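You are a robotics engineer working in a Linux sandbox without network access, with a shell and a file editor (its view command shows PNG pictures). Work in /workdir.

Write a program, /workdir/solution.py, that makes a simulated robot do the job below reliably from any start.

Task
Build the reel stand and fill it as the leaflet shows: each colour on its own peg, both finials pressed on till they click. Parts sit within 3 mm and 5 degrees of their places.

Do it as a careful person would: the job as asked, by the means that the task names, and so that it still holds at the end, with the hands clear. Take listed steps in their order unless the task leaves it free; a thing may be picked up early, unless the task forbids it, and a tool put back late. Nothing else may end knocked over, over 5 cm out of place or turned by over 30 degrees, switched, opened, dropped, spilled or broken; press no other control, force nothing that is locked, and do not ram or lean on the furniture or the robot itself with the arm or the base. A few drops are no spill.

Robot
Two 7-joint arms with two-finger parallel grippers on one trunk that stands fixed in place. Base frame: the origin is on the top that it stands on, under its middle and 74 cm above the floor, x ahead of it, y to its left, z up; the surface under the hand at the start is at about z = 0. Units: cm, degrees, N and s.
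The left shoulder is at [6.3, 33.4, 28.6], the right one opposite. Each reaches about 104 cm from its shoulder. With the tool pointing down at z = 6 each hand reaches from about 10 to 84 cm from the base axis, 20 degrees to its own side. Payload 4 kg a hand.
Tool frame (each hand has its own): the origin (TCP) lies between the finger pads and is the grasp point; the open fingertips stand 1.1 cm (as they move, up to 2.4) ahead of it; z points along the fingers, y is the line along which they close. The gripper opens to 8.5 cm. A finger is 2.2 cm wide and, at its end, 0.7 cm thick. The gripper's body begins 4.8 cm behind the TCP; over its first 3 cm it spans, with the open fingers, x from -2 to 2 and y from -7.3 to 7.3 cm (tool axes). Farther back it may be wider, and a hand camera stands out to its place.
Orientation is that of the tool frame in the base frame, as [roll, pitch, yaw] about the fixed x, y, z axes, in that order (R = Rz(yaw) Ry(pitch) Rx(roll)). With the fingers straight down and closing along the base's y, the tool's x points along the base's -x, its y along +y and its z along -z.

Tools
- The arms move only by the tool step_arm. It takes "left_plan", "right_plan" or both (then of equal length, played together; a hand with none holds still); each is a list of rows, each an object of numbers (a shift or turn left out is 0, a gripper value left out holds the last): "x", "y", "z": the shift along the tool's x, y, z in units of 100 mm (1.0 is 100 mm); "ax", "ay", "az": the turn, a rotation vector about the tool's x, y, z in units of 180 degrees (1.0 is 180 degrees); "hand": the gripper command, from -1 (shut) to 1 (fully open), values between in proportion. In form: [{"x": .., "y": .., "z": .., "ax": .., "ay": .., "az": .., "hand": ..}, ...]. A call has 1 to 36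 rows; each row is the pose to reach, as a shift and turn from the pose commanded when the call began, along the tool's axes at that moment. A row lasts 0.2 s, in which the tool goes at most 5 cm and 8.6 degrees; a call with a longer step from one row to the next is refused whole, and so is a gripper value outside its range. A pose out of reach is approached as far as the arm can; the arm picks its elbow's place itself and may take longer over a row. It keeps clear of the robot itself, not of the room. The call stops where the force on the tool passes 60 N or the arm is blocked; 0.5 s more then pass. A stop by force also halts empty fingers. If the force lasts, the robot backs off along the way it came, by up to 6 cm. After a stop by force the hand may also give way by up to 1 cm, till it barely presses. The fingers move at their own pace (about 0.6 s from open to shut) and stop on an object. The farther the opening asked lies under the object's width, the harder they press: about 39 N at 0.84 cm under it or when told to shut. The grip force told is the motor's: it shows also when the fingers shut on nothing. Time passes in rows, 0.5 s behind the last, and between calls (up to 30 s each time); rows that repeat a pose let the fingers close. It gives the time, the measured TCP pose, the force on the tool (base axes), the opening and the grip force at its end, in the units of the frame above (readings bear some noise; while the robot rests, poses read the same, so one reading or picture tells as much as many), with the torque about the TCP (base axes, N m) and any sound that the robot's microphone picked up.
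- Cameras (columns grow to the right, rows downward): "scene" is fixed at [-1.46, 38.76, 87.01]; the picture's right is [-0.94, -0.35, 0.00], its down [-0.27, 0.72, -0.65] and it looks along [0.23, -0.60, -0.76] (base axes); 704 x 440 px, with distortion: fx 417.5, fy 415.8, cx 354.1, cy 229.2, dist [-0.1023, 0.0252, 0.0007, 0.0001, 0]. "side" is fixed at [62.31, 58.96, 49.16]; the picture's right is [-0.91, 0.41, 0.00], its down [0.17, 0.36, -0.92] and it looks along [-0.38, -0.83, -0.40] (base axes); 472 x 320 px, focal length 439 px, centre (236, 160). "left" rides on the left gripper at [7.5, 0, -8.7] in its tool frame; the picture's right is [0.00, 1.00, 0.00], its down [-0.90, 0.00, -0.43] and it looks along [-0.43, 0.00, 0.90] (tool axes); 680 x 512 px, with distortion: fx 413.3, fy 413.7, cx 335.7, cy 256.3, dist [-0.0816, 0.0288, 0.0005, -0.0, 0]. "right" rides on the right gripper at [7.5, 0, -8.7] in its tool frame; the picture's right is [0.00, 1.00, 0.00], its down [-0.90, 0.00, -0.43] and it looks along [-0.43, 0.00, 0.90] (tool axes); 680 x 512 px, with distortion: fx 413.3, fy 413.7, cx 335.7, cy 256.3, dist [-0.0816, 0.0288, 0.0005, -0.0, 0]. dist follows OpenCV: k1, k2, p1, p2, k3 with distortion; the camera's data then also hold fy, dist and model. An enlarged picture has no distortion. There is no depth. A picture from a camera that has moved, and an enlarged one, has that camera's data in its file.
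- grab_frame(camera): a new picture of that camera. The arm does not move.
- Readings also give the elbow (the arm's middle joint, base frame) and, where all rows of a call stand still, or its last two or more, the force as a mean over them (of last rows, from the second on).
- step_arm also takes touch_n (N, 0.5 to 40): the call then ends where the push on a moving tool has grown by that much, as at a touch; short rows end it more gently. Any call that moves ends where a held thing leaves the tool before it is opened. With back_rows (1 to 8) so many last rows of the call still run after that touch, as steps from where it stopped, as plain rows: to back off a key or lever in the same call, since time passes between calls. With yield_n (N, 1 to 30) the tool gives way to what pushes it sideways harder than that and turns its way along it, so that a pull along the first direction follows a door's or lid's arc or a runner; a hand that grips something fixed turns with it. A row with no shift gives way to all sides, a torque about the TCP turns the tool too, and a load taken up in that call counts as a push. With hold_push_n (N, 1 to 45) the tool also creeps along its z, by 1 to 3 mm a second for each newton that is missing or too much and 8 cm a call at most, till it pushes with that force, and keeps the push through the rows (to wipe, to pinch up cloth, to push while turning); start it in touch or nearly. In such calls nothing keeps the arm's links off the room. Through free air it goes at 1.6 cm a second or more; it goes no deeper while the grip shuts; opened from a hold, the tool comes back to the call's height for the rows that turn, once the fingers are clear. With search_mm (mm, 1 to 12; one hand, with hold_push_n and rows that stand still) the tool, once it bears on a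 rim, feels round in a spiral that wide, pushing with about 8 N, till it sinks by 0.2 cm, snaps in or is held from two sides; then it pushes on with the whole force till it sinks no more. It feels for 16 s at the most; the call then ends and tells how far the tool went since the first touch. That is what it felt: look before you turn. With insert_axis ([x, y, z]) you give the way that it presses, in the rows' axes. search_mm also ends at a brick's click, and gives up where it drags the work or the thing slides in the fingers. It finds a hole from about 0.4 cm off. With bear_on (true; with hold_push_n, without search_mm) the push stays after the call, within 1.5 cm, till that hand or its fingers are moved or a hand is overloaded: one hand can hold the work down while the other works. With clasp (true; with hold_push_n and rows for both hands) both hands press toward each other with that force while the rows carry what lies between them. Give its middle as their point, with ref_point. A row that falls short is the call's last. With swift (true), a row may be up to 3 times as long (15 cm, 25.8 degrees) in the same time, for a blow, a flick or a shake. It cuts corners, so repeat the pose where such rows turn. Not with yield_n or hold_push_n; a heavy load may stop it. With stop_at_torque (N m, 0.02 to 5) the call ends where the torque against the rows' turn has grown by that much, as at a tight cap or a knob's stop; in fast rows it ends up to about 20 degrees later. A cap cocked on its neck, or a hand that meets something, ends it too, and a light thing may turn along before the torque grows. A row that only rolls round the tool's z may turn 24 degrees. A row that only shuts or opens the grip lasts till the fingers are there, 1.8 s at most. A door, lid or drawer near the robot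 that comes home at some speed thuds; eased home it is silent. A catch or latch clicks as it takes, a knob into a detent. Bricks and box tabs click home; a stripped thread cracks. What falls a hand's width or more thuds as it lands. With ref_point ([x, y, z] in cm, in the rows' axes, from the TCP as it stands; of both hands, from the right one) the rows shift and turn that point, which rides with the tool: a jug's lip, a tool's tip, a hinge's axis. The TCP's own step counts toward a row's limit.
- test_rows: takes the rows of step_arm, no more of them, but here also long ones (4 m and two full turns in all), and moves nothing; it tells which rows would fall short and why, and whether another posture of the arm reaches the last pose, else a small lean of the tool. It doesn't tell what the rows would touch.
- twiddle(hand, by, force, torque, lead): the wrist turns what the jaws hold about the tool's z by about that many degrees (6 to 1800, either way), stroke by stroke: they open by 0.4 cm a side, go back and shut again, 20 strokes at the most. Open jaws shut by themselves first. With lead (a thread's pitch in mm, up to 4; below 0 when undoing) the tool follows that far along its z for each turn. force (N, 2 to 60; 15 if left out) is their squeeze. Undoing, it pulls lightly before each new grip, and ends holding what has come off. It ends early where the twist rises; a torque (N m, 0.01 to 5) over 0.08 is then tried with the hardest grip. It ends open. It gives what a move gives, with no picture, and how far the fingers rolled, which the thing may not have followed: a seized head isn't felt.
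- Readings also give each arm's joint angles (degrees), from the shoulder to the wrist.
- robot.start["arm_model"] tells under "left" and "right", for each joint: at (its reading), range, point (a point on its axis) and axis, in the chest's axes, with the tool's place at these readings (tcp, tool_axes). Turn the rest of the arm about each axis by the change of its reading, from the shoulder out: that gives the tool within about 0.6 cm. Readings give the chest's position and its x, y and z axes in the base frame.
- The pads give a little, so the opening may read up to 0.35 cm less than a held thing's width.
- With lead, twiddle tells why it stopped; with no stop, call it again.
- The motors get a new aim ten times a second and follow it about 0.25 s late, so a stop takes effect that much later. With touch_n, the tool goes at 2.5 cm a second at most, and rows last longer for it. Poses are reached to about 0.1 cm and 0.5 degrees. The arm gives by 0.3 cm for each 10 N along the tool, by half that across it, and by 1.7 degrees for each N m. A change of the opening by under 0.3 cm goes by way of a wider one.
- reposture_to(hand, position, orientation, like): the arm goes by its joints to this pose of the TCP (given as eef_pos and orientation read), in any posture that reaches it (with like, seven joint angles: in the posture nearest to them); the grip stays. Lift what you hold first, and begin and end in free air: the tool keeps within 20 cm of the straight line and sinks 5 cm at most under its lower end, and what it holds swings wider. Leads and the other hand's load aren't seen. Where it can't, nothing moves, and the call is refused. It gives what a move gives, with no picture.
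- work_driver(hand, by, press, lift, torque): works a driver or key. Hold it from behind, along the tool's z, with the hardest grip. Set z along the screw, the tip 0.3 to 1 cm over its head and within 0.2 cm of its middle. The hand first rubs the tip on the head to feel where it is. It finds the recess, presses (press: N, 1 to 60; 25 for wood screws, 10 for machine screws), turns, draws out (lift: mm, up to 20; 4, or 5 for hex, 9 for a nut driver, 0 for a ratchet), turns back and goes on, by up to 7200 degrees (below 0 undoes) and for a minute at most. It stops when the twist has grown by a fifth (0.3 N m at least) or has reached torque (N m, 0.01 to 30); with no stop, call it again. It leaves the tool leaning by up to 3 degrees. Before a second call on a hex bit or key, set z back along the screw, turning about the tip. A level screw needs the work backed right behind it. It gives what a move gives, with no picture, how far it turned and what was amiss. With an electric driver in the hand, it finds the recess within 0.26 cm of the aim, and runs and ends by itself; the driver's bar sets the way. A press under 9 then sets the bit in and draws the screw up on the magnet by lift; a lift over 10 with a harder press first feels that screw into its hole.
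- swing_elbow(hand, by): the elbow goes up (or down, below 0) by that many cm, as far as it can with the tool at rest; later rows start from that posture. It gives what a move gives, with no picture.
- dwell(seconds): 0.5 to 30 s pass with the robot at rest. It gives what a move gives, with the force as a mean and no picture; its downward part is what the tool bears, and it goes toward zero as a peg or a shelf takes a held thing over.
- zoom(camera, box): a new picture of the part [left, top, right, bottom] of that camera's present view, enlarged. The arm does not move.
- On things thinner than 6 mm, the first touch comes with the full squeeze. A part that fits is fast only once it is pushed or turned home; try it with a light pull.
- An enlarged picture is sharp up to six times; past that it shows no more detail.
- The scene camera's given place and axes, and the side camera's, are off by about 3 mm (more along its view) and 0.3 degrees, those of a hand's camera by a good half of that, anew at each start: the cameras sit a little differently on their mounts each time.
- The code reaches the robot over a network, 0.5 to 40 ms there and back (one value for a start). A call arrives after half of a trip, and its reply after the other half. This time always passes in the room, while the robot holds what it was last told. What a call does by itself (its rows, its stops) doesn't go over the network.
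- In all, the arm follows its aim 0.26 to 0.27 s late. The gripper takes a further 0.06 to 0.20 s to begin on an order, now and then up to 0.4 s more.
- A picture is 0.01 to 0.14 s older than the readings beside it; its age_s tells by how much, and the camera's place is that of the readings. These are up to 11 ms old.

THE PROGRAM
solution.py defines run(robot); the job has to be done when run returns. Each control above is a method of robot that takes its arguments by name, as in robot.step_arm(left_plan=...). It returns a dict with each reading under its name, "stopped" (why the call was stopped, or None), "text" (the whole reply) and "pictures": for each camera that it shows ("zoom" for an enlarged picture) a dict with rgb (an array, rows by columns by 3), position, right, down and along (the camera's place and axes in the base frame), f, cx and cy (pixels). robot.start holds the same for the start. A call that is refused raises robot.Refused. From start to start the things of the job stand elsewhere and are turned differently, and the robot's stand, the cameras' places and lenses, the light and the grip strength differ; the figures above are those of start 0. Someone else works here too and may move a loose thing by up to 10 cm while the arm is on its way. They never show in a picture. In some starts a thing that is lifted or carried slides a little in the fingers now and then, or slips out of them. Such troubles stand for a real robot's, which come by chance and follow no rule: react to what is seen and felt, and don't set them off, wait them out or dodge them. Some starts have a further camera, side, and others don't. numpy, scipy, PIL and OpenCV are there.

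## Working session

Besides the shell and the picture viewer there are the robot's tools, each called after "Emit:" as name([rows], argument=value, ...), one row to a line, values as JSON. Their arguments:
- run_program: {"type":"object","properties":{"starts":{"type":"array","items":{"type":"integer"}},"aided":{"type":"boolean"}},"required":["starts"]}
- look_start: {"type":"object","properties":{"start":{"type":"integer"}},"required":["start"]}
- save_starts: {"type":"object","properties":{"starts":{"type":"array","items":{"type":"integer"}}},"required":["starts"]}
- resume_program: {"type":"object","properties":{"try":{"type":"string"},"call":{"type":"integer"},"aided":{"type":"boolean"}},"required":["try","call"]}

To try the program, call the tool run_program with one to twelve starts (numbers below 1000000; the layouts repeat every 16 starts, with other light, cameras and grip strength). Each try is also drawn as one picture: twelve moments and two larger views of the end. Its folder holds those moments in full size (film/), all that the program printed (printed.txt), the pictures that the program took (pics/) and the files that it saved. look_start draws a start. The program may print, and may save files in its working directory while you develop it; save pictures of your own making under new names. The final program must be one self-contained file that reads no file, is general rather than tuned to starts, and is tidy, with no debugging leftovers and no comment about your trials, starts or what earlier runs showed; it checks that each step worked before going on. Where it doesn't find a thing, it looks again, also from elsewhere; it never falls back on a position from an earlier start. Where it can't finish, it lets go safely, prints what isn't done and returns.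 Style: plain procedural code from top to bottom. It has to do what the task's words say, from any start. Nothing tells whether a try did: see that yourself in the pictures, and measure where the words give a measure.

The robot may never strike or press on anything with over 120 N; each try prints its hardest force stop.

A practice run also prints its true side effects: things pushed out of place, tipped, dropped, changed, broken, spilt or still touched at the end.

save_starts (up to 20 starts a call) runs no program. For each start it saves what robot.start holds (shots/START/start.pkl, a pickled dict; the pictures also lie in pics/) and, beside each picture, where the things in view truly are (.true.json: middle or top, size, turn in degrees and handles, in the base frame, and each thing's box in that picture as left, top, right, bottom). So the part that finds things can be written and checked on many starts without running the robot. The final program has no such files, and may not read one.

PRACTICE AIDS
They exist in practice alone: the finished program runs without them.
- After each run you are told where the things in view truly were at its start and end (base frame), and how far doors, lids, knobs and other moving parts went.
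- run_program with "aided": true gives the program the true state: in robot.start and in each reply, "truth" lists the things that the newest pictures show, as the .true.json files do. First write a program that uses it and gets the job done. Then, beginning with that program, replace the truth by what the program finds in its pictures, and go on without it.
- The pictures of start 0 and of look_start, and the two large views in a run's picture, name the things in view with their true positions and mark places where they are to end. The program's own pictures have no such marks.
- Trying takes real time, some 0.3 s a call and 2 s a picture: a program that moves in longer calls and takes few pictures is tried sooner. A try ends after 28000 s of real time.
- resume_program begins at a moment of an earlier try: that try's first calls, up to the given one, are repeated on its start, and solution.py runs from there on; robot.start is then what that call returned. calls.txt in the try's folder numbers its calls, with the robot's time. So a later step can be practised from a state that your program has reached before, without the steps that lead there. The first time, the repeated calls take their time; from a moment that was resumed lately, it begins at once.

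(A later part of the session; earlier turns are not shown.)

```bash
cd /workdir; sed -n 1,640p solution.py
```

```text
"""Builds the reel stand and fills it as its leaflet shows.

Lengths are in cm and angles in degrees; a pose is a 4 x 4 matrix. The parts are found in the hand
cameras' pictures by fitting their edges, every grasp and way is checked against a model of the arms
and of the room, and every step is checked by sight before the next one begins.
"""
import cv2
import numpy as np
from scipy.optimize import linear_sum_assignment
from scipy.spatial.distance import cdist
from scipy.spatial.transform import Rotation

# ------------------------------------------------------------------------------------------ poses


def shift(x=0.0, y=0.0, z=0.0):
    pose = np.eye(4)
    pose[:3, 3] = x, y, z
    return pose


def turn(x=0.0, y=0.0, z=0.0):
    """The pose turned by this rotation vector."""
    pose = np.eye(4)
    pose[:3, :3] = cv2.Rodrigues(np.radians([x, y, z]))[0]
    return pose


def swung(pose, yaw):
    """The pose turned about the upright through its origin."""
    return shift(*pose[:3, 3]) @ turn(z=yaw) @ shift(*-pose[:3, 3]) @ pose


def inverse(pose):
    return np.linalg.inv(pose)


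def carry(pose, points):
    return np.asarray(points, float) @ pose[:3, :3].T + pose[:3, 3]


def unit(vectors):
    return vectors / (np.linalg.norm(vectors, axis=-1, keepdims=True) + 1e-12)


def wrap(angle):
    return (angle + 180) % 360 - 180


def bearing(x, y):
    return np.degrees(np.arctan2(y, x))


def turn_of(pose):
    return Rotation.from_matrix(pose[:3, :3]).as_rotvec(degrees=True)


def angle_between(a, b):
    return np.degrees(np.arccos(np.clip(np.sum(unit(np.asarray(a)) * unit(np.asarray(b)), -1), -1, 1)))


def gap_between(a, b):
    return np.linalg.norm(a[:3, 3] - b[:3, 3])


def blend(a, b, share):
    """The pose that lies this share of the straight way from a to b."""
    step = inverse(a) @ b
    return a @ shift(*share * step[:3, 3]) @ turn(*share * turn_of(step))


# ------------------------------------------------------------------------------------------ parts
# A solid is (middle, half sizes, 1 for an upright cylinder or 0 for a box). An edge sample is (point,
# direction, radius, shade): with a radius it stands for the outline of a round thing about that point,
# and its shade tells which side is the lighter one, if that is known; with half a shade both may be alike.
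# The stand's x runs to the right and its y to the back, as seen from its front.

# The reels in the leaflet's order, by rows from the top left, each with its label's tint: the logarithms
# of red over green, of blue over green, and of its brightness over that of the reel's white rim.
TINTS = {"red": (0.96, -0.04, -0.66), "orange": (0.62, -0.68, -0.46), "yellow": (0.18, -1.02, -0.3),
         "green": (-0.49, -0.43, -0.68), "teal": (-0.73, -0.03, -0.53), "blue": (-0.16, 0.54, -0.64),
         "purple": (0.39, 0.55, -0.54), "pink": (0.45, 0.12, -0.15), "white": (0.05, -0.06, 0.0),
         "grey": (0.05, -0.06, -0.3), "brown": (0.36, -0.29, -0.78), "black": (0.05, -0.06, -1.0)}
SLOT_X, SLOT_FLOOR, BASE_TOP = 10.5, 1.0, 1.8
STEPS = ((4.0, 7.6), (-1.0, 5.1), (-6.0, 2.6))
POST_Y, POST_TOP, PIN_TOP, PIN_LENGTH = 7.5, 13.55, 16.8, 1.6
PEGS_X = (-6.9, -2.3, 2.3, 6.9)
RAIL_TOP, PEG_TOP, BAR_TOP, REEL_TOP = 1.2, 4.4, 2.2, 4.4


def box(x0, x1, y0, y1, z0, z1):
    return [(x0 + x1) / 2, (y0 + y1) / 2, (z0 + z1) / 2, (x1 - x0) / 2, (y1 - y0) / 2, (z1 - z0) / 2, 0]


def cylinder(x, y, radius, z0, z1):
    return [x, y, (z0 + z1) / 2, radius, radius, (z1 - z0) / 2, 1]


def line(a, b, spacing=0.4, radius=0.0, shade=0):
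    a, b = np.array(a, float), np.array(b, float)
    count = max(2, int(round(np.linalg.norm(b - a) / spacing)))
    return np.array([[*a + (i + 0.5) / count * (b - a), *unit(b - a), radius, shade] for i in range(count)])


def oblong(x0, x1, y0, y1, z, shade=0):
    corners = [(x0, y0, z), (x1, y0, z), (x1, y1, z), (x0, y1, z)]
    return np.vstack([line(corners[i - 1], corners[i], 0.5 if size > 6 else 0.25, shade=shade)
                      for i, size in enumerate((y1 - y0, x1 - x0) * 2)])


def ring(x, y, z, radius, count, shade=0, bulge=0.0):
    return np.array([[x + radius * np.cos(a), y + radius * np.sin(a), z, -np.sin(a), np.cos(a), 0, bulge, shade]
                     for a in np.arange(count) * 2 * np.pi / count])


def rod(x, y, radius, z0, z1):
    return np.vstack([line((x, y, z0), (x, y, z1), 0.25, side * radius) for side in (-1, 1)])


def peg(x, y, radius, z0, z1):
    return np.vstack([rod(x, y, radius, z0, z1 - 0.2), ring(x, y, z0, radius, 8), ring(x, y, z1, radius - 0.1, 8)])


def ball(z, radius, count):
    slopes, angles = np.linspace(-0.95, 0.95, count), 2.39996 * np.arange(count)
    return np.array([[0, 0, z, np.sqrt(1 - s * s) * np.cos(a), np.sqrt(1 - s * s) * np.sin(a), s, radius, 0]
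                     for s, a in zip(slopes, angles)])


def both_faces(edges, top):
    """These edges of a part, and their like on its underside."""
    return np.vstack([edges, edges * [1, 1, -1, 1, 1, 1, 1, -1] + [0, 0, top, 0, 0, 0, 0, 0]])


def slat(half, top, bore):
    face = [oblong(-11.99, 11.99, -half, half, top)] + [ring(x, 0, top, bore, 12, -1) for x in (-SLOT_X, SLOT_X)]
    return np.vstack([both_faces(np.vstack(face), top)]
                     + [line((x, y, 0), (x, y, top)) for x in (-11.99, 11.99) for y in (-half, half)])


SOLIDS = {
    "base": np.array([box(-12.5, 12.5, -9.7, 9.7, 0, BASE_TOP)]),
    "leaflet": np.array([box(x + 0.6, 16, -20.9, 20.9, 0, 1.73 * x + 1) for x in np.arange(0, 15.5, 1.25)]),
    "cheek": np.array([box(-0.885, 0.885, y - 2.5, 8.5, 0, z) for y, z in STEPS]
                      + [box(-0.885, 0.885, 6.5, 8.5, 0, POST_TOP), cylinder(0, POST_Y, 0.3, POST_TOP, PIN_TOP - 0.15)]
                      + [cylinder(0, y, 0.3, z, z + PIN_LENGTH - 0.15) for y, z in STEPS]),
    "rail": np.array([box(-12, 12, -1.8, 1.8, 0, RAIL_TOP)]
                     + [cylinder(x, 0, 0.275, RAIL_TOP, PEG_TOP - 0.15) for x in PEGS_X]),
    "bar": np.array([box(-12, 12, -0.9, 0.9, 0, BAR_TOP)]),
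    "reel": np.array([cylinder(0, 0, 1.37, 0, REEL_TOP)]
                     + [cylinder(0, 0, 1.43, z, z + 0.22) for z in (0, REEL_TOP - 0.22)]),
    "finial": np.array([cylinder(0, 0, 0.89, 0, 2.38), cylinder(0, 0, 1.06, 1.55, 2.05),
                        cylinder(0, 0, 0.5, 2.3, 2.64)]),
}
PROFILE = ([(8.5, 0), (-8.5, 0)] + [(y + end, z) for y, z in STEPS[::-1] for end in (-2.5, 2.5)]
           + [(6.5, POST_TOP), (8.5, POST_TOP)])
EDGES = {
    "base": np.vstack([oblong(-12.47, 12.47, -9.67, 9.67, BASE_TOP, 1)]
                      + [oblong(x - 0.98, x + 0.98, -8.57, 8.57, BASE_TOP, -1) for x in (-SLOT_X, SLOT_X)]),
    "leaflet": np.vstack([line((0, -21, 0.2), (0, 21, 0.2), 0.6, shade=-1)]
                         + [line((0, y, 0.2), (9, y, 15.8), 0.8) for y in (-21, 21)]),
    "cheek": np.vstack([line((x, *PROFILE[i - 1]), (x, *PROFILE[i])) for i in range(10) for x in (-0.875, 0.875)]
                       + [line((-0.8, *PROFILE[i]), (0.8, *PROFILE[i]), 0.25) for i in (0, 1, 2, 4, 6, 8, 9)]
                       + [peg(0, y, 0.3, z, z + PIN_LENGTH) for y, z in STEPS]
                       + [peg(0, POST_Y, 0.3, POST_TOP, PIN_TOP)]),
    "rail": np.vstack([slat(1.79, RAIL_TOP, 0.375)] + [peg(x, 0, 0.275, RAIL_TOP, PEG_TOP) for x in PEGS_X]),
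    "bar": slat(0.897, BAR_TOP, 0.39),
    "reel": np.vstack([ring(0, 0, z, 1.29, 40, 1, 0.17) for z in (0.1, REEL_TOP - 0.1)] + [rod(0, 0, 1.375, 0.5, 3.9)]
                      + [both_faces(ring(0, 0, z, radius, count, shade), REEL_TOP) for z, radius, count, shade in
                         ((REEL_TOP, 1.34, 20, -0.5), (REEL_TOP, 0.515, 12, 0.5), (REEL_TOP, 0.37, 16, -1),
                          (0.33, 1.38, 28, -0.5))]),
    "finial": np.vstack([ball(1.8, 1.1, 60), rod(0, 0, 0.9, 0.1, 1.1), ring(0, 0, 0, 0.89, 32),
                         ring(0, 0, 0, 0.3, 12, 1)]),
}
# What is printed on both sides of the bar, and where.
LETTERING = np.array([[sign == "#" for sign in row] for row in (
    "   ###  ######  ##       ## ###  ##   ##   ######   ############  ### ######   ######    ##    ######   ",
    " ##     ###     ###  ##  #  ###  ###  #  ###   ##   #  ##    ##   ##   ##  ##  ##   #    ###   ###  ##  ",
    " ####   ###      ## ###  #  ###  #### #  ##            ##    ###  ##   ##  ##  ##       ####   ###  ### ",
    "  ##### #####    ########   ###  # ####  ##            ##    #######   #####   #####    # ###   ##  ### ",
    "     ## ###      #### ###   ###  #  ###  ##   ###      ##    ##   ##   ## ##   ##      ######   ##  ### ",
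    " #   ## ###   #   ##  ###   ###  #   ##  ###  ###      ##    ##   ##   ## ###  ##    # #   ###  ##  ##  ",
    " ####    ######        #    ### ##    #    #####       ###   ###  ### ###   ############    ## ######   ")], float)
LETTERED = np.array([[[x, -0.9, z] for x in np.linspace(-7.1, 7.1, 104)] for z in np.linspace(1.62, 0.66, 7)])
# The edges of the fully open fingers, in the tool's frame.
FINGER_EDGES = np.vstack([line((x0, side * y0, z0), (x1, side * y1, z1), 0.1) for side in (-1, 1)
                          for x0, x1, y0, y1, z0, z1 in
                          ((1.06, 1.06, 4.42, 4.88, 0.838, 0.838), (1.06, 1.06, 4.5, 4.88, -2.577, -2.577),
                           (1.06, 1.06, 4.95, 4.95, -2.4, 0.7), (-1.06, -1.06, 4.241, 4.241, -2.3, 0.6),
                           (-0.7, 0.7, 4.286, 4.286, 1.19, 1.19))])

COUNTS = {"base": 1, "leaflet": 1, "cheek": 2, "rail": 3, "bar": 1, "reel": 12, "finial": 2}
ROUND = ("reel", "finial")
# The moves that leave a part looking the same.
SPINS = [turn(z=spin) for spin in range(0, 360, 15)]
TWINS = {"cheek": np.array(SPINS[:1]), "rail": np.array(SPINS[::12]), "bar": np.array(SPINS[::12]),
         "reel": np.array(SPINS + [shift(z=REEL_TOP) @ turn(x=180) @ spin for spin in SPINS]),
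         "finial": np.array(SPINS)}


def fill(solids):
    """Balls (middle, radius) that fill these solids."""
    balls = []
    for solid in solids:
        radius = solid[3:6].min()
        spans = [np.linspace(radius - half, half - radius, int(np.ceil((half - radius) / max(0.7, radius / 2))) + 1)
                 for half in solid[3:6]]
        offsets = np.stack(np.meshgrid(*spans), -1).reshape(-1, 3)
        balls += [[*solid[:3] + offset, radius] for offset in offsets
                  if not solid[6] or np.hypot(*offset[:2]) + radius < solid[3] + 0.01]
    return np.array(balls)


BALLS = {kind: fill(solids) for kind, solids in SOLIDS.items()}
BALLS["finial"] = np.array([[0, 0, 0.89, 0.89], [0, 0, 1.68, 1.04]])


def resting(kind, attitude, level=0.0):
    """The pose of a part turned like this, with its middle over the origin and its lowest point at this level."""
    middles, corners = carry(attitude, BALLS[kind][:, :3]), carry(attitude, EDGES[kind][:, :3])
    x, y, _ = (middles.min(0) + middles.max(0)) / 2
    return shift(-x, -y, level - min(corners[:, 2].min(), (middles[:, 2] - BALLS[kind][:, 3]).min())) @ attitude


# The ways in which a part can rest on the table. From each, one move can turn it into an earlier one.
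RESTS = {kind: [resting(kind, attitude) for attitude in [np.eye(4)] + attitudes] for kind, attitudes in
         {"cheek": [turn(y=90), turn(y=-90)], "rail": [turn(x=90)], "reel": [turn(y=90)],
          "bar": [turn(y=90), turn(x=90), turn(x=180)], "finial": [turn(y=83.6), turn(y=180)]}.items()}


def evened(kind, pose):
    """The part's pose in the plain rest on the table that this pose comes close to, or else the pose itself."""
    points, middle = EDGES[kind][:, :3], BALLS[kind][:, :3].mean(0)
    error, rest, twin = min(((np.abs(carry(pose @ twin, points) - carry(rest, points))[:, 2].max(), rest, twin)
                             for rest in RESTS[kind] for twin in TWINS[kind]), key=lambda option: option[0])
    even = turn(z=bearing(*(pose @ twin @ inverse(rest))[:2, 0])) @ rest
    return shift(*(carry(pose @ twin, middle) - carry(even, middle))[:2]) @ even if error < 0.5 else pose


def misfit(kind, pose, goal):
    """How far any point of a part at this pose is from where it would be at the goal."""
    points = BALLS[kind][:, :3]
    return min(np.linalg.norm(carry(pose @ twin, points) - carry(goal, points), axis=1).max() for twin in TWINS[kind])


# ------------------------------------------------------------------------------------------ arm model

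SIDES = {"left": 1, "right": -1}
OTHER = {"left": "right", "right": "left"}
UPPER_ARM, FOREARM, HAND_LENGTH, FULL_OPENING = 42.08, 31.44, 30.95, 8.5
JOINT_LOW = np.array([-165, -35, -170, 14, -120, 14, -167])
JOINT_HIGH = np.array([165, 110, 170, 141, 120, 113, 167])
DOWNWARD = turn(x=180)
MOUNT = shift(7.5, 0, -8.7) @ turn(y=-25.5) @ turn(z=90)
TRUNK = np.array([cylinder(0, 0, 6.0, 0, 11), box(-11, 5, -4, 4, 6, 13), cylinder(-1, 0, 3.5, 0, 100)]
                 + [solid for y in (-33, 33) for solid in
                    (cylinder(6, y, 5.0, 0, 22), cylinder(6, y, 7.5, 21, 34), box(0, 6, y - 2.8, y + 2.8, 2, 11))])

# A small step in each of a pose's polar numbers (see to_polar).
POLAR_STEP = np.array([2.5, 2, 2, 5, 5, 6])

# What is known of the arms, of the parts (each lost, loose, held or placed), and of the room around them: the walls
# seen, bounds in place of those not seen, room that hasn't been looked at, and where the kit ends on the left.
ARMS, THINGS, WORLD = {}, [], {}


def shoulder(hand):
    return np.array([6.0, 33.0 * SIDES[hand], 28.6])


def tool_pose(point, heading, pitch=0.0):
    """The tool with its camera toward heading; with a pitch of 25 the camera looks straight down."""
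    return shift(*point) @ turn(z=heading) @ turn(y=-pitch) @ DOWNWARD


def backed_off(pose, height):
    """The tool's pose drawn back upward, along the faces that it grips."""
    return shift(*height * unit([0, 0, 1] - pose[2, 1] * pose[:3, 1])) @ pose


def postures(hand, poses):
    """Joint angles, elbows and wrists for these tool poses, with the elbow up."""
    wrist = poses[:, :3, 3] - HAND_LENGTH * poses[:, :3, 2]
    reach = wrist - shoulder(hand)
    length = np.linalg.norm(reach, axis=1)
    bend = np.arccos(np.clip((length ** 2 - UPPER_ARM ** 2 - FOREARM ** 2) / (2 * UPPER_ARM * FOREARM), -1, 1))
    swing = np.arctan2(reach[:, 1], reach[:, 0])
    lean = np.arccos(reach[:, 2] / length) - np.arctan2(FOREARM * np.sin(bend), UPPER_ARM + FOREARM * np.cos(bend))
    outward, up = np.c_[np.cos(swing), np.sin(swing), 0 * swing], np.array([0, 0, 1.0])
    elbow = shoulder(hand) + UPPER_ARM * (np.sin(lean)[:, None] * outward + np.cos(lean)[:, None] * up)
    along = np.sin(lean + bend)[:, None] * outward + np.cos(lean + bend)[:, None] * up
    across = np.cross(up, outward)
    rest = np.stack([np.cross(across, along), across, along], 1) @ poses[:, :3, :3]
    side = SIDES[hand]
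    joints = np.c_[-side * swing, lean, 0 * swing, bend, side * np.arctan2(rest[:, 1, 2], rest[:, 0, 2]),
                   np.arccos(np.clip(rest[:, 2, 2], -1, 1)), side * np.arctan2(-rest[:, 2, 1], rest[:, 2, 0])]
< truncated lines 297-328 >
....3, 0, -11.4, 1.5], [0, 0, -28, 6], [0, 0, -31, 7]]
                      + [[5.6, y, -15.5, 3.6] for y in (-2.2, 2.2)])


def carried_balls(pose, balls):
    return np.c_[carry(pose, balls[:, :3]), balls[:, 3]]


def link_middles(hand, elbows, wrists):
    shares = np.linspace(0, 1, 7)[1:, None, None]
    return np.concatenate([shoulder(hand) + shares[2:] * (elbows - shoulder(hand)),
                           elbows + shares * (wrists - elbows)]).swapaxes(0, 1)


def arm_balls(hand, pose=None):
    """The whole arm with its tool at this pose, or as it stands now."""
    elbows = ARMS[hand]["elbow"][None] if pose is None else postures(hand, pose[None])[1]
    pose = hand_pose(hand) if pose is None else pose
    links = link_middles(hand, elbows, carry(pose, [[0, 0, -HAND_LENGTH]]))[0]
    gripper = np.vstack([HAND_BALLS, [[0, y, z, 3.5] for y in (-4, 4) for z in (-1, -6)]])
    return np.vstack([np.c_[links, np.full(len(links), 6.5)], carried_balls(pose, gripper)])


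def distance_to(pose, solids, points):
    """The distance of each point from the nearest of these solids."""
    local = (points - pose[:3, 3]) @ pose[:3, :3]
    nearest = np.full(points.shape[:-1], np.inf)
    for solid in solids:
        x, y, z = (np.abs(local[..., i] - solid[i]) for i in range(3))
        outside = [np.hypot(x, y) - solid[3], z - solid[5]] if solid[6] else [x - solid[3], y - solid[4], z - solid[5]]
        distance = np.sqrt(sum(np.maximum(o, 0) ** 2 for o in outside)) + np.minimum(np.maximum.reduce(outside), 0)
        nearest = np.minimum(nearest, distance)
    return nearest


def bodies(but=()):
    """Pose and solids of every part that stands or lies somewhere."""
    return [(thing["pose"], SOLIDS[thing["kind"]]) for thing in THINGS
            if thing["state"] in ("loose", "placed") and not any(thing is one for one in but)]


def held_bodies():
    return [(hand_pose(hand) @ arm["holds"]["in_hand"], SOLIDS[arm["holds"]["kind"]])
            for hand, arm in ARMS.items() if arm["holds"] is not None]


def obstacles(but=()):
    """All that hands and loads keep clear of, apart from the arms."""
    trunk = [(np.eye(4), solid[None]) for solid in TRUNK]
    return bodies(but) + WORLD["walls"] + WORLD["bounds"] + WORLD["unknown"] + trunk


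def clearance(hand, poses, opening, load=None, but=()):
    """For each pose, how near arm, hand and load come to anything (6 at most)."""
    balls = np.vstack([finger_balls(opening), HAND_BALLS] + ([] if load is None else [load]))
    _, elbows, wrists = postures(hand, poses)
    links = link_middles(hand, elbows, wrists)
    points = np.concatenate([balls[:, :3] @ poses[:, :3, :3].swapaxes(1, 2) + poses[:, None, :3, 3], links], 1)
    radii = np.broadcast_to(np.r_[balls[:, 3], np.full(links.shape[1], 6.5)], points.shape[:2])
    gaps = np.where((radii > 0.45) | (points[..., 2] < radii), np.minimum(points[..., 2] - radii, 6.0), 6.0)
    other_arm = [(np.eye(4), np.array([cylinder(x, y, r, z - 0.8 * r, z + 0.8 * r)]))
                 for x, y, z, r in arm_balls(OTHER[hand]) if OTHER[hand] not in but]
    for pose, solids in obstacles(but) + other_arm:
        middles, spans = carry(pose, solids[:, :3]), solids[:, 3:6] @ np.abs(pose[:3, :3]).T
        low, high, slack = (middles - spans).min(0), (middles + spans).max(0), radii + gaps.min(1, keepdims=True)
        near = np.logical_and.reduce([(points[..., i] + slack > low[i]) & (points[..., i] - slack < high[i])
                                      for i in range(3)])
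        gaps[near] = np.minimum(gaps[near], distance_to(pose, solids, points[near]) - radii[near])
    return gaps.min(1)


# ------------------------------------------------------------------------------------------ moving


class Slipped(Exception):
    """The held part has left the fingers of the hand that is named."""


def note(reply):
    """Takes the readings of a reply into what is known of the arms and of what they hold."""
    for hand, arm in ARMS.items():
        arm["reading"] = shift(*reply[hand + "_eef_pos"])
        arm["reading"][:3, :3] = Rotation.from_euler("xyz", reply[hand + "_orientation"], degrees=True).as_matrix()
        arm.update(joints=np.array(reply[hand + "_joint angles"]), elbow=np.array(reply[hand + "_elbow"]),
                   opening=reply[hand + "_grip_width"])
    for hand, arm in ARMS.items():
        thing = arm["holds"]
        if thing is not None and "snap" in str(reply.get("heard")):
            thing["clicked"] = True
        if thing is not None and arm["opening"] < 0.8:
            thing.update(state="lost", pose=hand_pose(hand) @ thing["in_hand"], failed=[])
            arm.update(holds=None, aim=arm["reading"])
            raise Slipped(hand)
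    return reply


def hand_pose(hand):
    """The tool's pose in the frame in which its camera sees the parts."""
    return shift(*-ARMS[hand]["bias"]) @ ARMS[hand]["reading"]


def follow(robot, hand, poses, opening=None, **options):
    """Moves through these poses, one to a row, and gives the last reply."""
    arm = ARMS[hand]
    for first in range(0, len(poses), 36):
        rows = []
        for pose in poses[first:first + 36]:
            aim = shift(*arm["bias"]) @ pose
            step = inverse(arm["aim"]) @ aim
            numbers = np.r_[step[:3, 3] / 10, turn_of(step) / 180]
            rows.append(dict(zip(("x", "y", "z", "ax", "ay", "az"), numbers.tolist())))
            if opening is not None:
                rows[-1]["hand"] = float(np.clip(2 * opening / FULL_OPENING - 1, -1, 1))
        reply = note(robot.step_arm(**{hand + "_plan": rows}, **options))
        short = gap_between(aim, arm["reading"]) > 1.5 or np.linalg.norm(turn_of(inverse(aim) @ arm["reading"])) > 4
        if reply["stopped"] or short:
            arm["aim"] = arm["reading"]
            break
        arm["aim"] = aim
    return reply


def aimed_pose(hand):
    return shift(*-ARMS[hand]["bias"]) @ ARMS[hand]["aim"]


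def paced(poses, pace):
    """Rows along a chain of poses that start and end gently and go pace cm a row at most."""
    costs = [max(gap_between(a, b) / pace, np.linalg.norm(turn_of(inverse(a) @ b)) / min(8.0, 4 * pace))
             for a, b in zip(poses, poses[1:])]
    marks = np.r_[0, np.cumsum(np.array(costs) + 1e-6)]
    count = 1
    while True:
        speeds = np.minimum(1, np.minimum(np.arange(count) + 0.7, np.arange(count)[::-1] + 0.5) / 3)
        if speeds.sum() >= marks[-1]:
            break
        count += 1
    places = np.interp(np.cumsum(speeds) / speeds.sum() * marks[-1], marks, np.arange(len(marks)))
    before = np.minimum(places.astype(int), len(poses) - 2)
    return [blend(poses[i], poses[i + 1], place - i) for i, place in zip(before, places)]


def glide(robot, hand, goal, pace=2.0, **options):
    """Moves straight to the goal."""
    return follow(robot, hand, paced([aimed_pose(hand), goal], pace), **options)


def set_opening(robot, hand, opening):
    return follow(robot, hand, [aimed_pose(hand)] * 3, opening)


def settle(robot, hand, goal, swing=60):
    """Goes to a near pose by the joints, which ends more exactly than rows do and keeps the elbow up.

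    The joints swing by so many degrees at most toward that posture. False if the arm is stopped or falls short.
    """
    arm = ARMS[hand]
    aim = shift(*arm["bias"]) @ goal
    ahead = postures(hand, aim[None])[0][0] - arm["joints"]
    like = arm["joints"] + ahead * min(1, swing / np.abs(ahead).max())
    try:
        reply = note(robot.reposture_to(
            hand=hand, position=aim[:3, 3].tolist(), like=like.tolist(),
            orientation=Rotation.from_matrix(aim[:3, :3]).as_euler("xyz", degrees=True).tolist()))
        arm["aim"] = arm["reading"] if reply["stopped"] else aim
    except robot.Refused:
        glide(robot, hand, goal, 1.0)
    return np.allclose(arm["aim"], aim, atol=1e-4)


def to_polar(hand, pose, last_joint):
    """A pose as bearing and distance from the arm's foot, height, two tilts, and spin as the wrist counts it."""
    x, y, _ = pose[:3, 3] - shoulder(hand)
    local = turn(z=-bearing(x, y)) @ pose
    tilt = unit(np.cross([0, 0, -1.0], local[:3, 2])) * angle_between([0, 0, -1.0], local[:3, 2])
    spin = bearing(*(turn(*-tilt) @ local)[:2, 0])
    near = -SIDES[hand] * last_joint
    return np.array([bearing(x, y), np.hypot(x, y), pose[2, 3], tilt[0], tilt[1], near + wrap(spin - near)])


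def from_polar(hand, polars):
    foot = shift(*shoulder(hand)[:2])
    return np.array([foot @ turn(z=swing) @ shift(out, 0, z) @ turn(*tilt) @ turn(z=spin) @ DOWNWARD
                     for swing, out, z, *tilt, spin in polars])


def polar_ends(hand, goal):
    return (to_polar(hand, aimed_pose(hand), ARMS[hand]["joints"][6]),
            to_polar(hand, goal, postures(hand, goal[None])[0][0, 6]))


def polar_line(a, b, least=0):
    return np.linspace(a, b, int(max(np.abs((b - a) / POLAR_STEP).max(), least)) + 2)


def load_balls(hand):
    thing = ARMS[hand]["holds"]
    return None if thing is None else carried_balls(thing["in_hand"], BALLS[thing["kind"]])


def way_by(hand, a, b, rise, bulge, least_room):
    """Polar legs (up, over, down) from a to b, so high over the lower one as far as the arm reaches that."""
    over, low = polar_line(a, b, abs(bulge)), min(a[2], b[2])
    over[:, 1] += bulge * np.sin(np.linspace(0, np.pi, len(over)))
    over[:, 2] = np.maximum(over[:, 2], low + rise)
    floors = np.r_[a[2], np.full(len(over) - 2, low), b[2]]
    for _ in range(30):
        tight = (joint_room(hand, from_polar(hand, over)) < least_room) & (over[:, 2] > floors)
        if not tight.any():
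            break
        over[tight, 2] = np.maximum(over[tight, 2] - 1.5, floors[tight])
    return [polar_line(a, over[0]), over, polar_line(over[-1], b)]


def winding_way(a, b, hints, free):
    """Polar legs from a to b, if any. A tree of free lines grows from each, around the hints, till the two meet.

    The longer that takes, the less room is asked for.
    """
    def toward(polar, aim):
        polars = polar_line(polar, aim)
        return polars[np.r_[free(polars[1:], 1 - count / 1600), False].argmin()]

    trees, random = [[[a]], [[b]]], np.random.default_rng(0)
    for count in range(800):
        aim, tips = random.normal(random.choice(hints), random.choice((0, 2, 6, 12)) * POLAR_STEP), []
        for tree in trees[::(-1) ** count]:
            chain = min(tree, key=lambda chain: np.linalg.norm((chain[-1] - aim) / POLAR_STEP))
            aim = toward(chain[-1], aim)
            tree.append(chain + [aim])
            tips.append(aim)
        if np.allclose(*tips):
            corners, legs = trees[0][-1] + trees[1][-1][-2::-1], [polar_line(a, a)]
            while len(corners) > 1:
                reached = max([1] + [i for i, corner in enumerate(corners)
                                     if np.allclose(toward(corners[0], corner), corner)])
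                legs.append(polar_line(corners[0], corners[reached]))
                corners = corners[reached:]
            return legs + [polar_line(b, b)]
    return []


def plan_way(hand, goal, opening):
    """The legs of the plainest way to the goal that keeps well clear of things; none if there is no way."""
    def free(polars, care):
        poses, steps = from_polar(hand, polars), np.abs((polars[:, None] - [a, b]) / POLAR_STEP).max(2)
        needed = care * np.minimum((end_gaps + 0.1 * steps).min(1), 2.3) - 0.3
        return (joint_room(hand, poses) > least_room) & (clearance(hand, poses, opening, load) > needed)

    start, load, (a, b) = aimed_pose(hand), load_balls(hand), polar_ends(hand, goal)
    end_gaps = clearance(hand, np.array([start, goal]), opening, load)
    least_gaps, least_room = np.minimum(end_gaps, 0.4) - 0.3, min(joint_room(hand, start[None])[0] - 1, -2)
    if end_gaps[1] < 0 or joint_room(hand, goal[None])[0] < least_room:
        return []
    detours = sorted((rise + abs(bulge), rise, bulge) for rise in range(0, 44, 4) for bulge in (0, 8, -8, 16, -16))
    best, best_cost, tried = None, np.inf, []
    for cost, rise, bulge in detours:
        if cost >= best_cost:
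            break
        legs = way_by(hand, a, b, rise, bulge, least_room)
        poses = from_polar(hand, np.concatenate(legs))
        tried += legs
        if joint_room(hand, poses).min() < least_room:
            continue
        gaps = clearance(hand, poses, opening, load)
        aside = np.linalg.norm(poses[:, None, :2, 3] - [start[:2, 3], goal[:2, 3]], axis=2)
        over = gaps[len(legs[0]):-len(legs[2])]
        cost += 4 * (np.maximum((4.0 if load is None else 3.0) - over, 0) ** 2).sum()
        if cost < best_cost and (gaps > np.minimum((least_gaps + 0.15 * aside).min(1), 0.5)).all():
            best, best_cost = legs, cost
    return [from_polar(hand, leg) for leg in best or winding_way(a, b, np.concatenate(tried), free)]


def stops_on(hand, leg, spacing):
    """Poses on a leg, so many cm apart at most, between which the joints swing so little that they stay near it."""
    swings = np.abs(np.diff(postures(hand, leg)[0], axis=0)).max(1)
    lengths = np.maximum(swings / 3.2, np.linalg.norm(np.diff(leg[:, :3, 3], axis=0), axis=1))
    return leg[1:][np.diff(np.cumsum(lengths) // spacing, append=-1) != 0]


def travel(robot, hand, goals, opening=None):
    """Goes to the first of the goals to which there is a free way. False if the arm doesn't arrive at one."""
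    for goal in goals:
        legs = plan_way(hand, goal, max(ARMS[hand]["opening"], opening or 0))
        if legs:
            up, *overs, down = legs
            stops = [stop for leg in overs for stop in stops_on(hand, leg, 10 if len(overs) == 1 else 6)]
            return (not follow(robot, hand, paced(up, 3.0), opening)["stopped"]
                    and all(settle(robot, hand, stop) for stop in stops)
                    and (gap_between(down[0], goal) < 0.05 or
                         not follow(robot, hand, paced(down, 3.0))["stopped"] and settle(robot, hand, goal))
                    and gap_between(hand_pose(hand), goal) < 0.5)
    return False


# ------------------------------------------------------------------------------------------ pictures


def make_view(hand, picture):
    told = shift(*picture["position"])
    told[:3, :3] = Rotation.from_matrix(np.c_[picture["right"], picture["down"], picture["along"]]).as_matrix()
    view = {"hand": hand, "rgb": np.ascontiguousarray(picture["rgb"], np.uint8), "told": told,
            "focal": np.array([picture["f"], picture.get("fy", picture["f"])]),
            "middle": np.array([picture["cx"], picture["cy"]]),
            "dist": np.array(picture.get("dist", np.zeros(5)), float),
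            "opening": ARMS[hand]["opening"], "other_arm": arm_balls(OTHER[hand])}
    return calibrated(view)


def calibrated(view):
    arm = ARMS[view["hand"]]
    view["camera"] = shift(*arm["offset"]) @ view["told"] @ arm["mount"]
    view["tool"] = shift(*arm["offset"]) @ view["told"] @ inverse(MOUNT)
```

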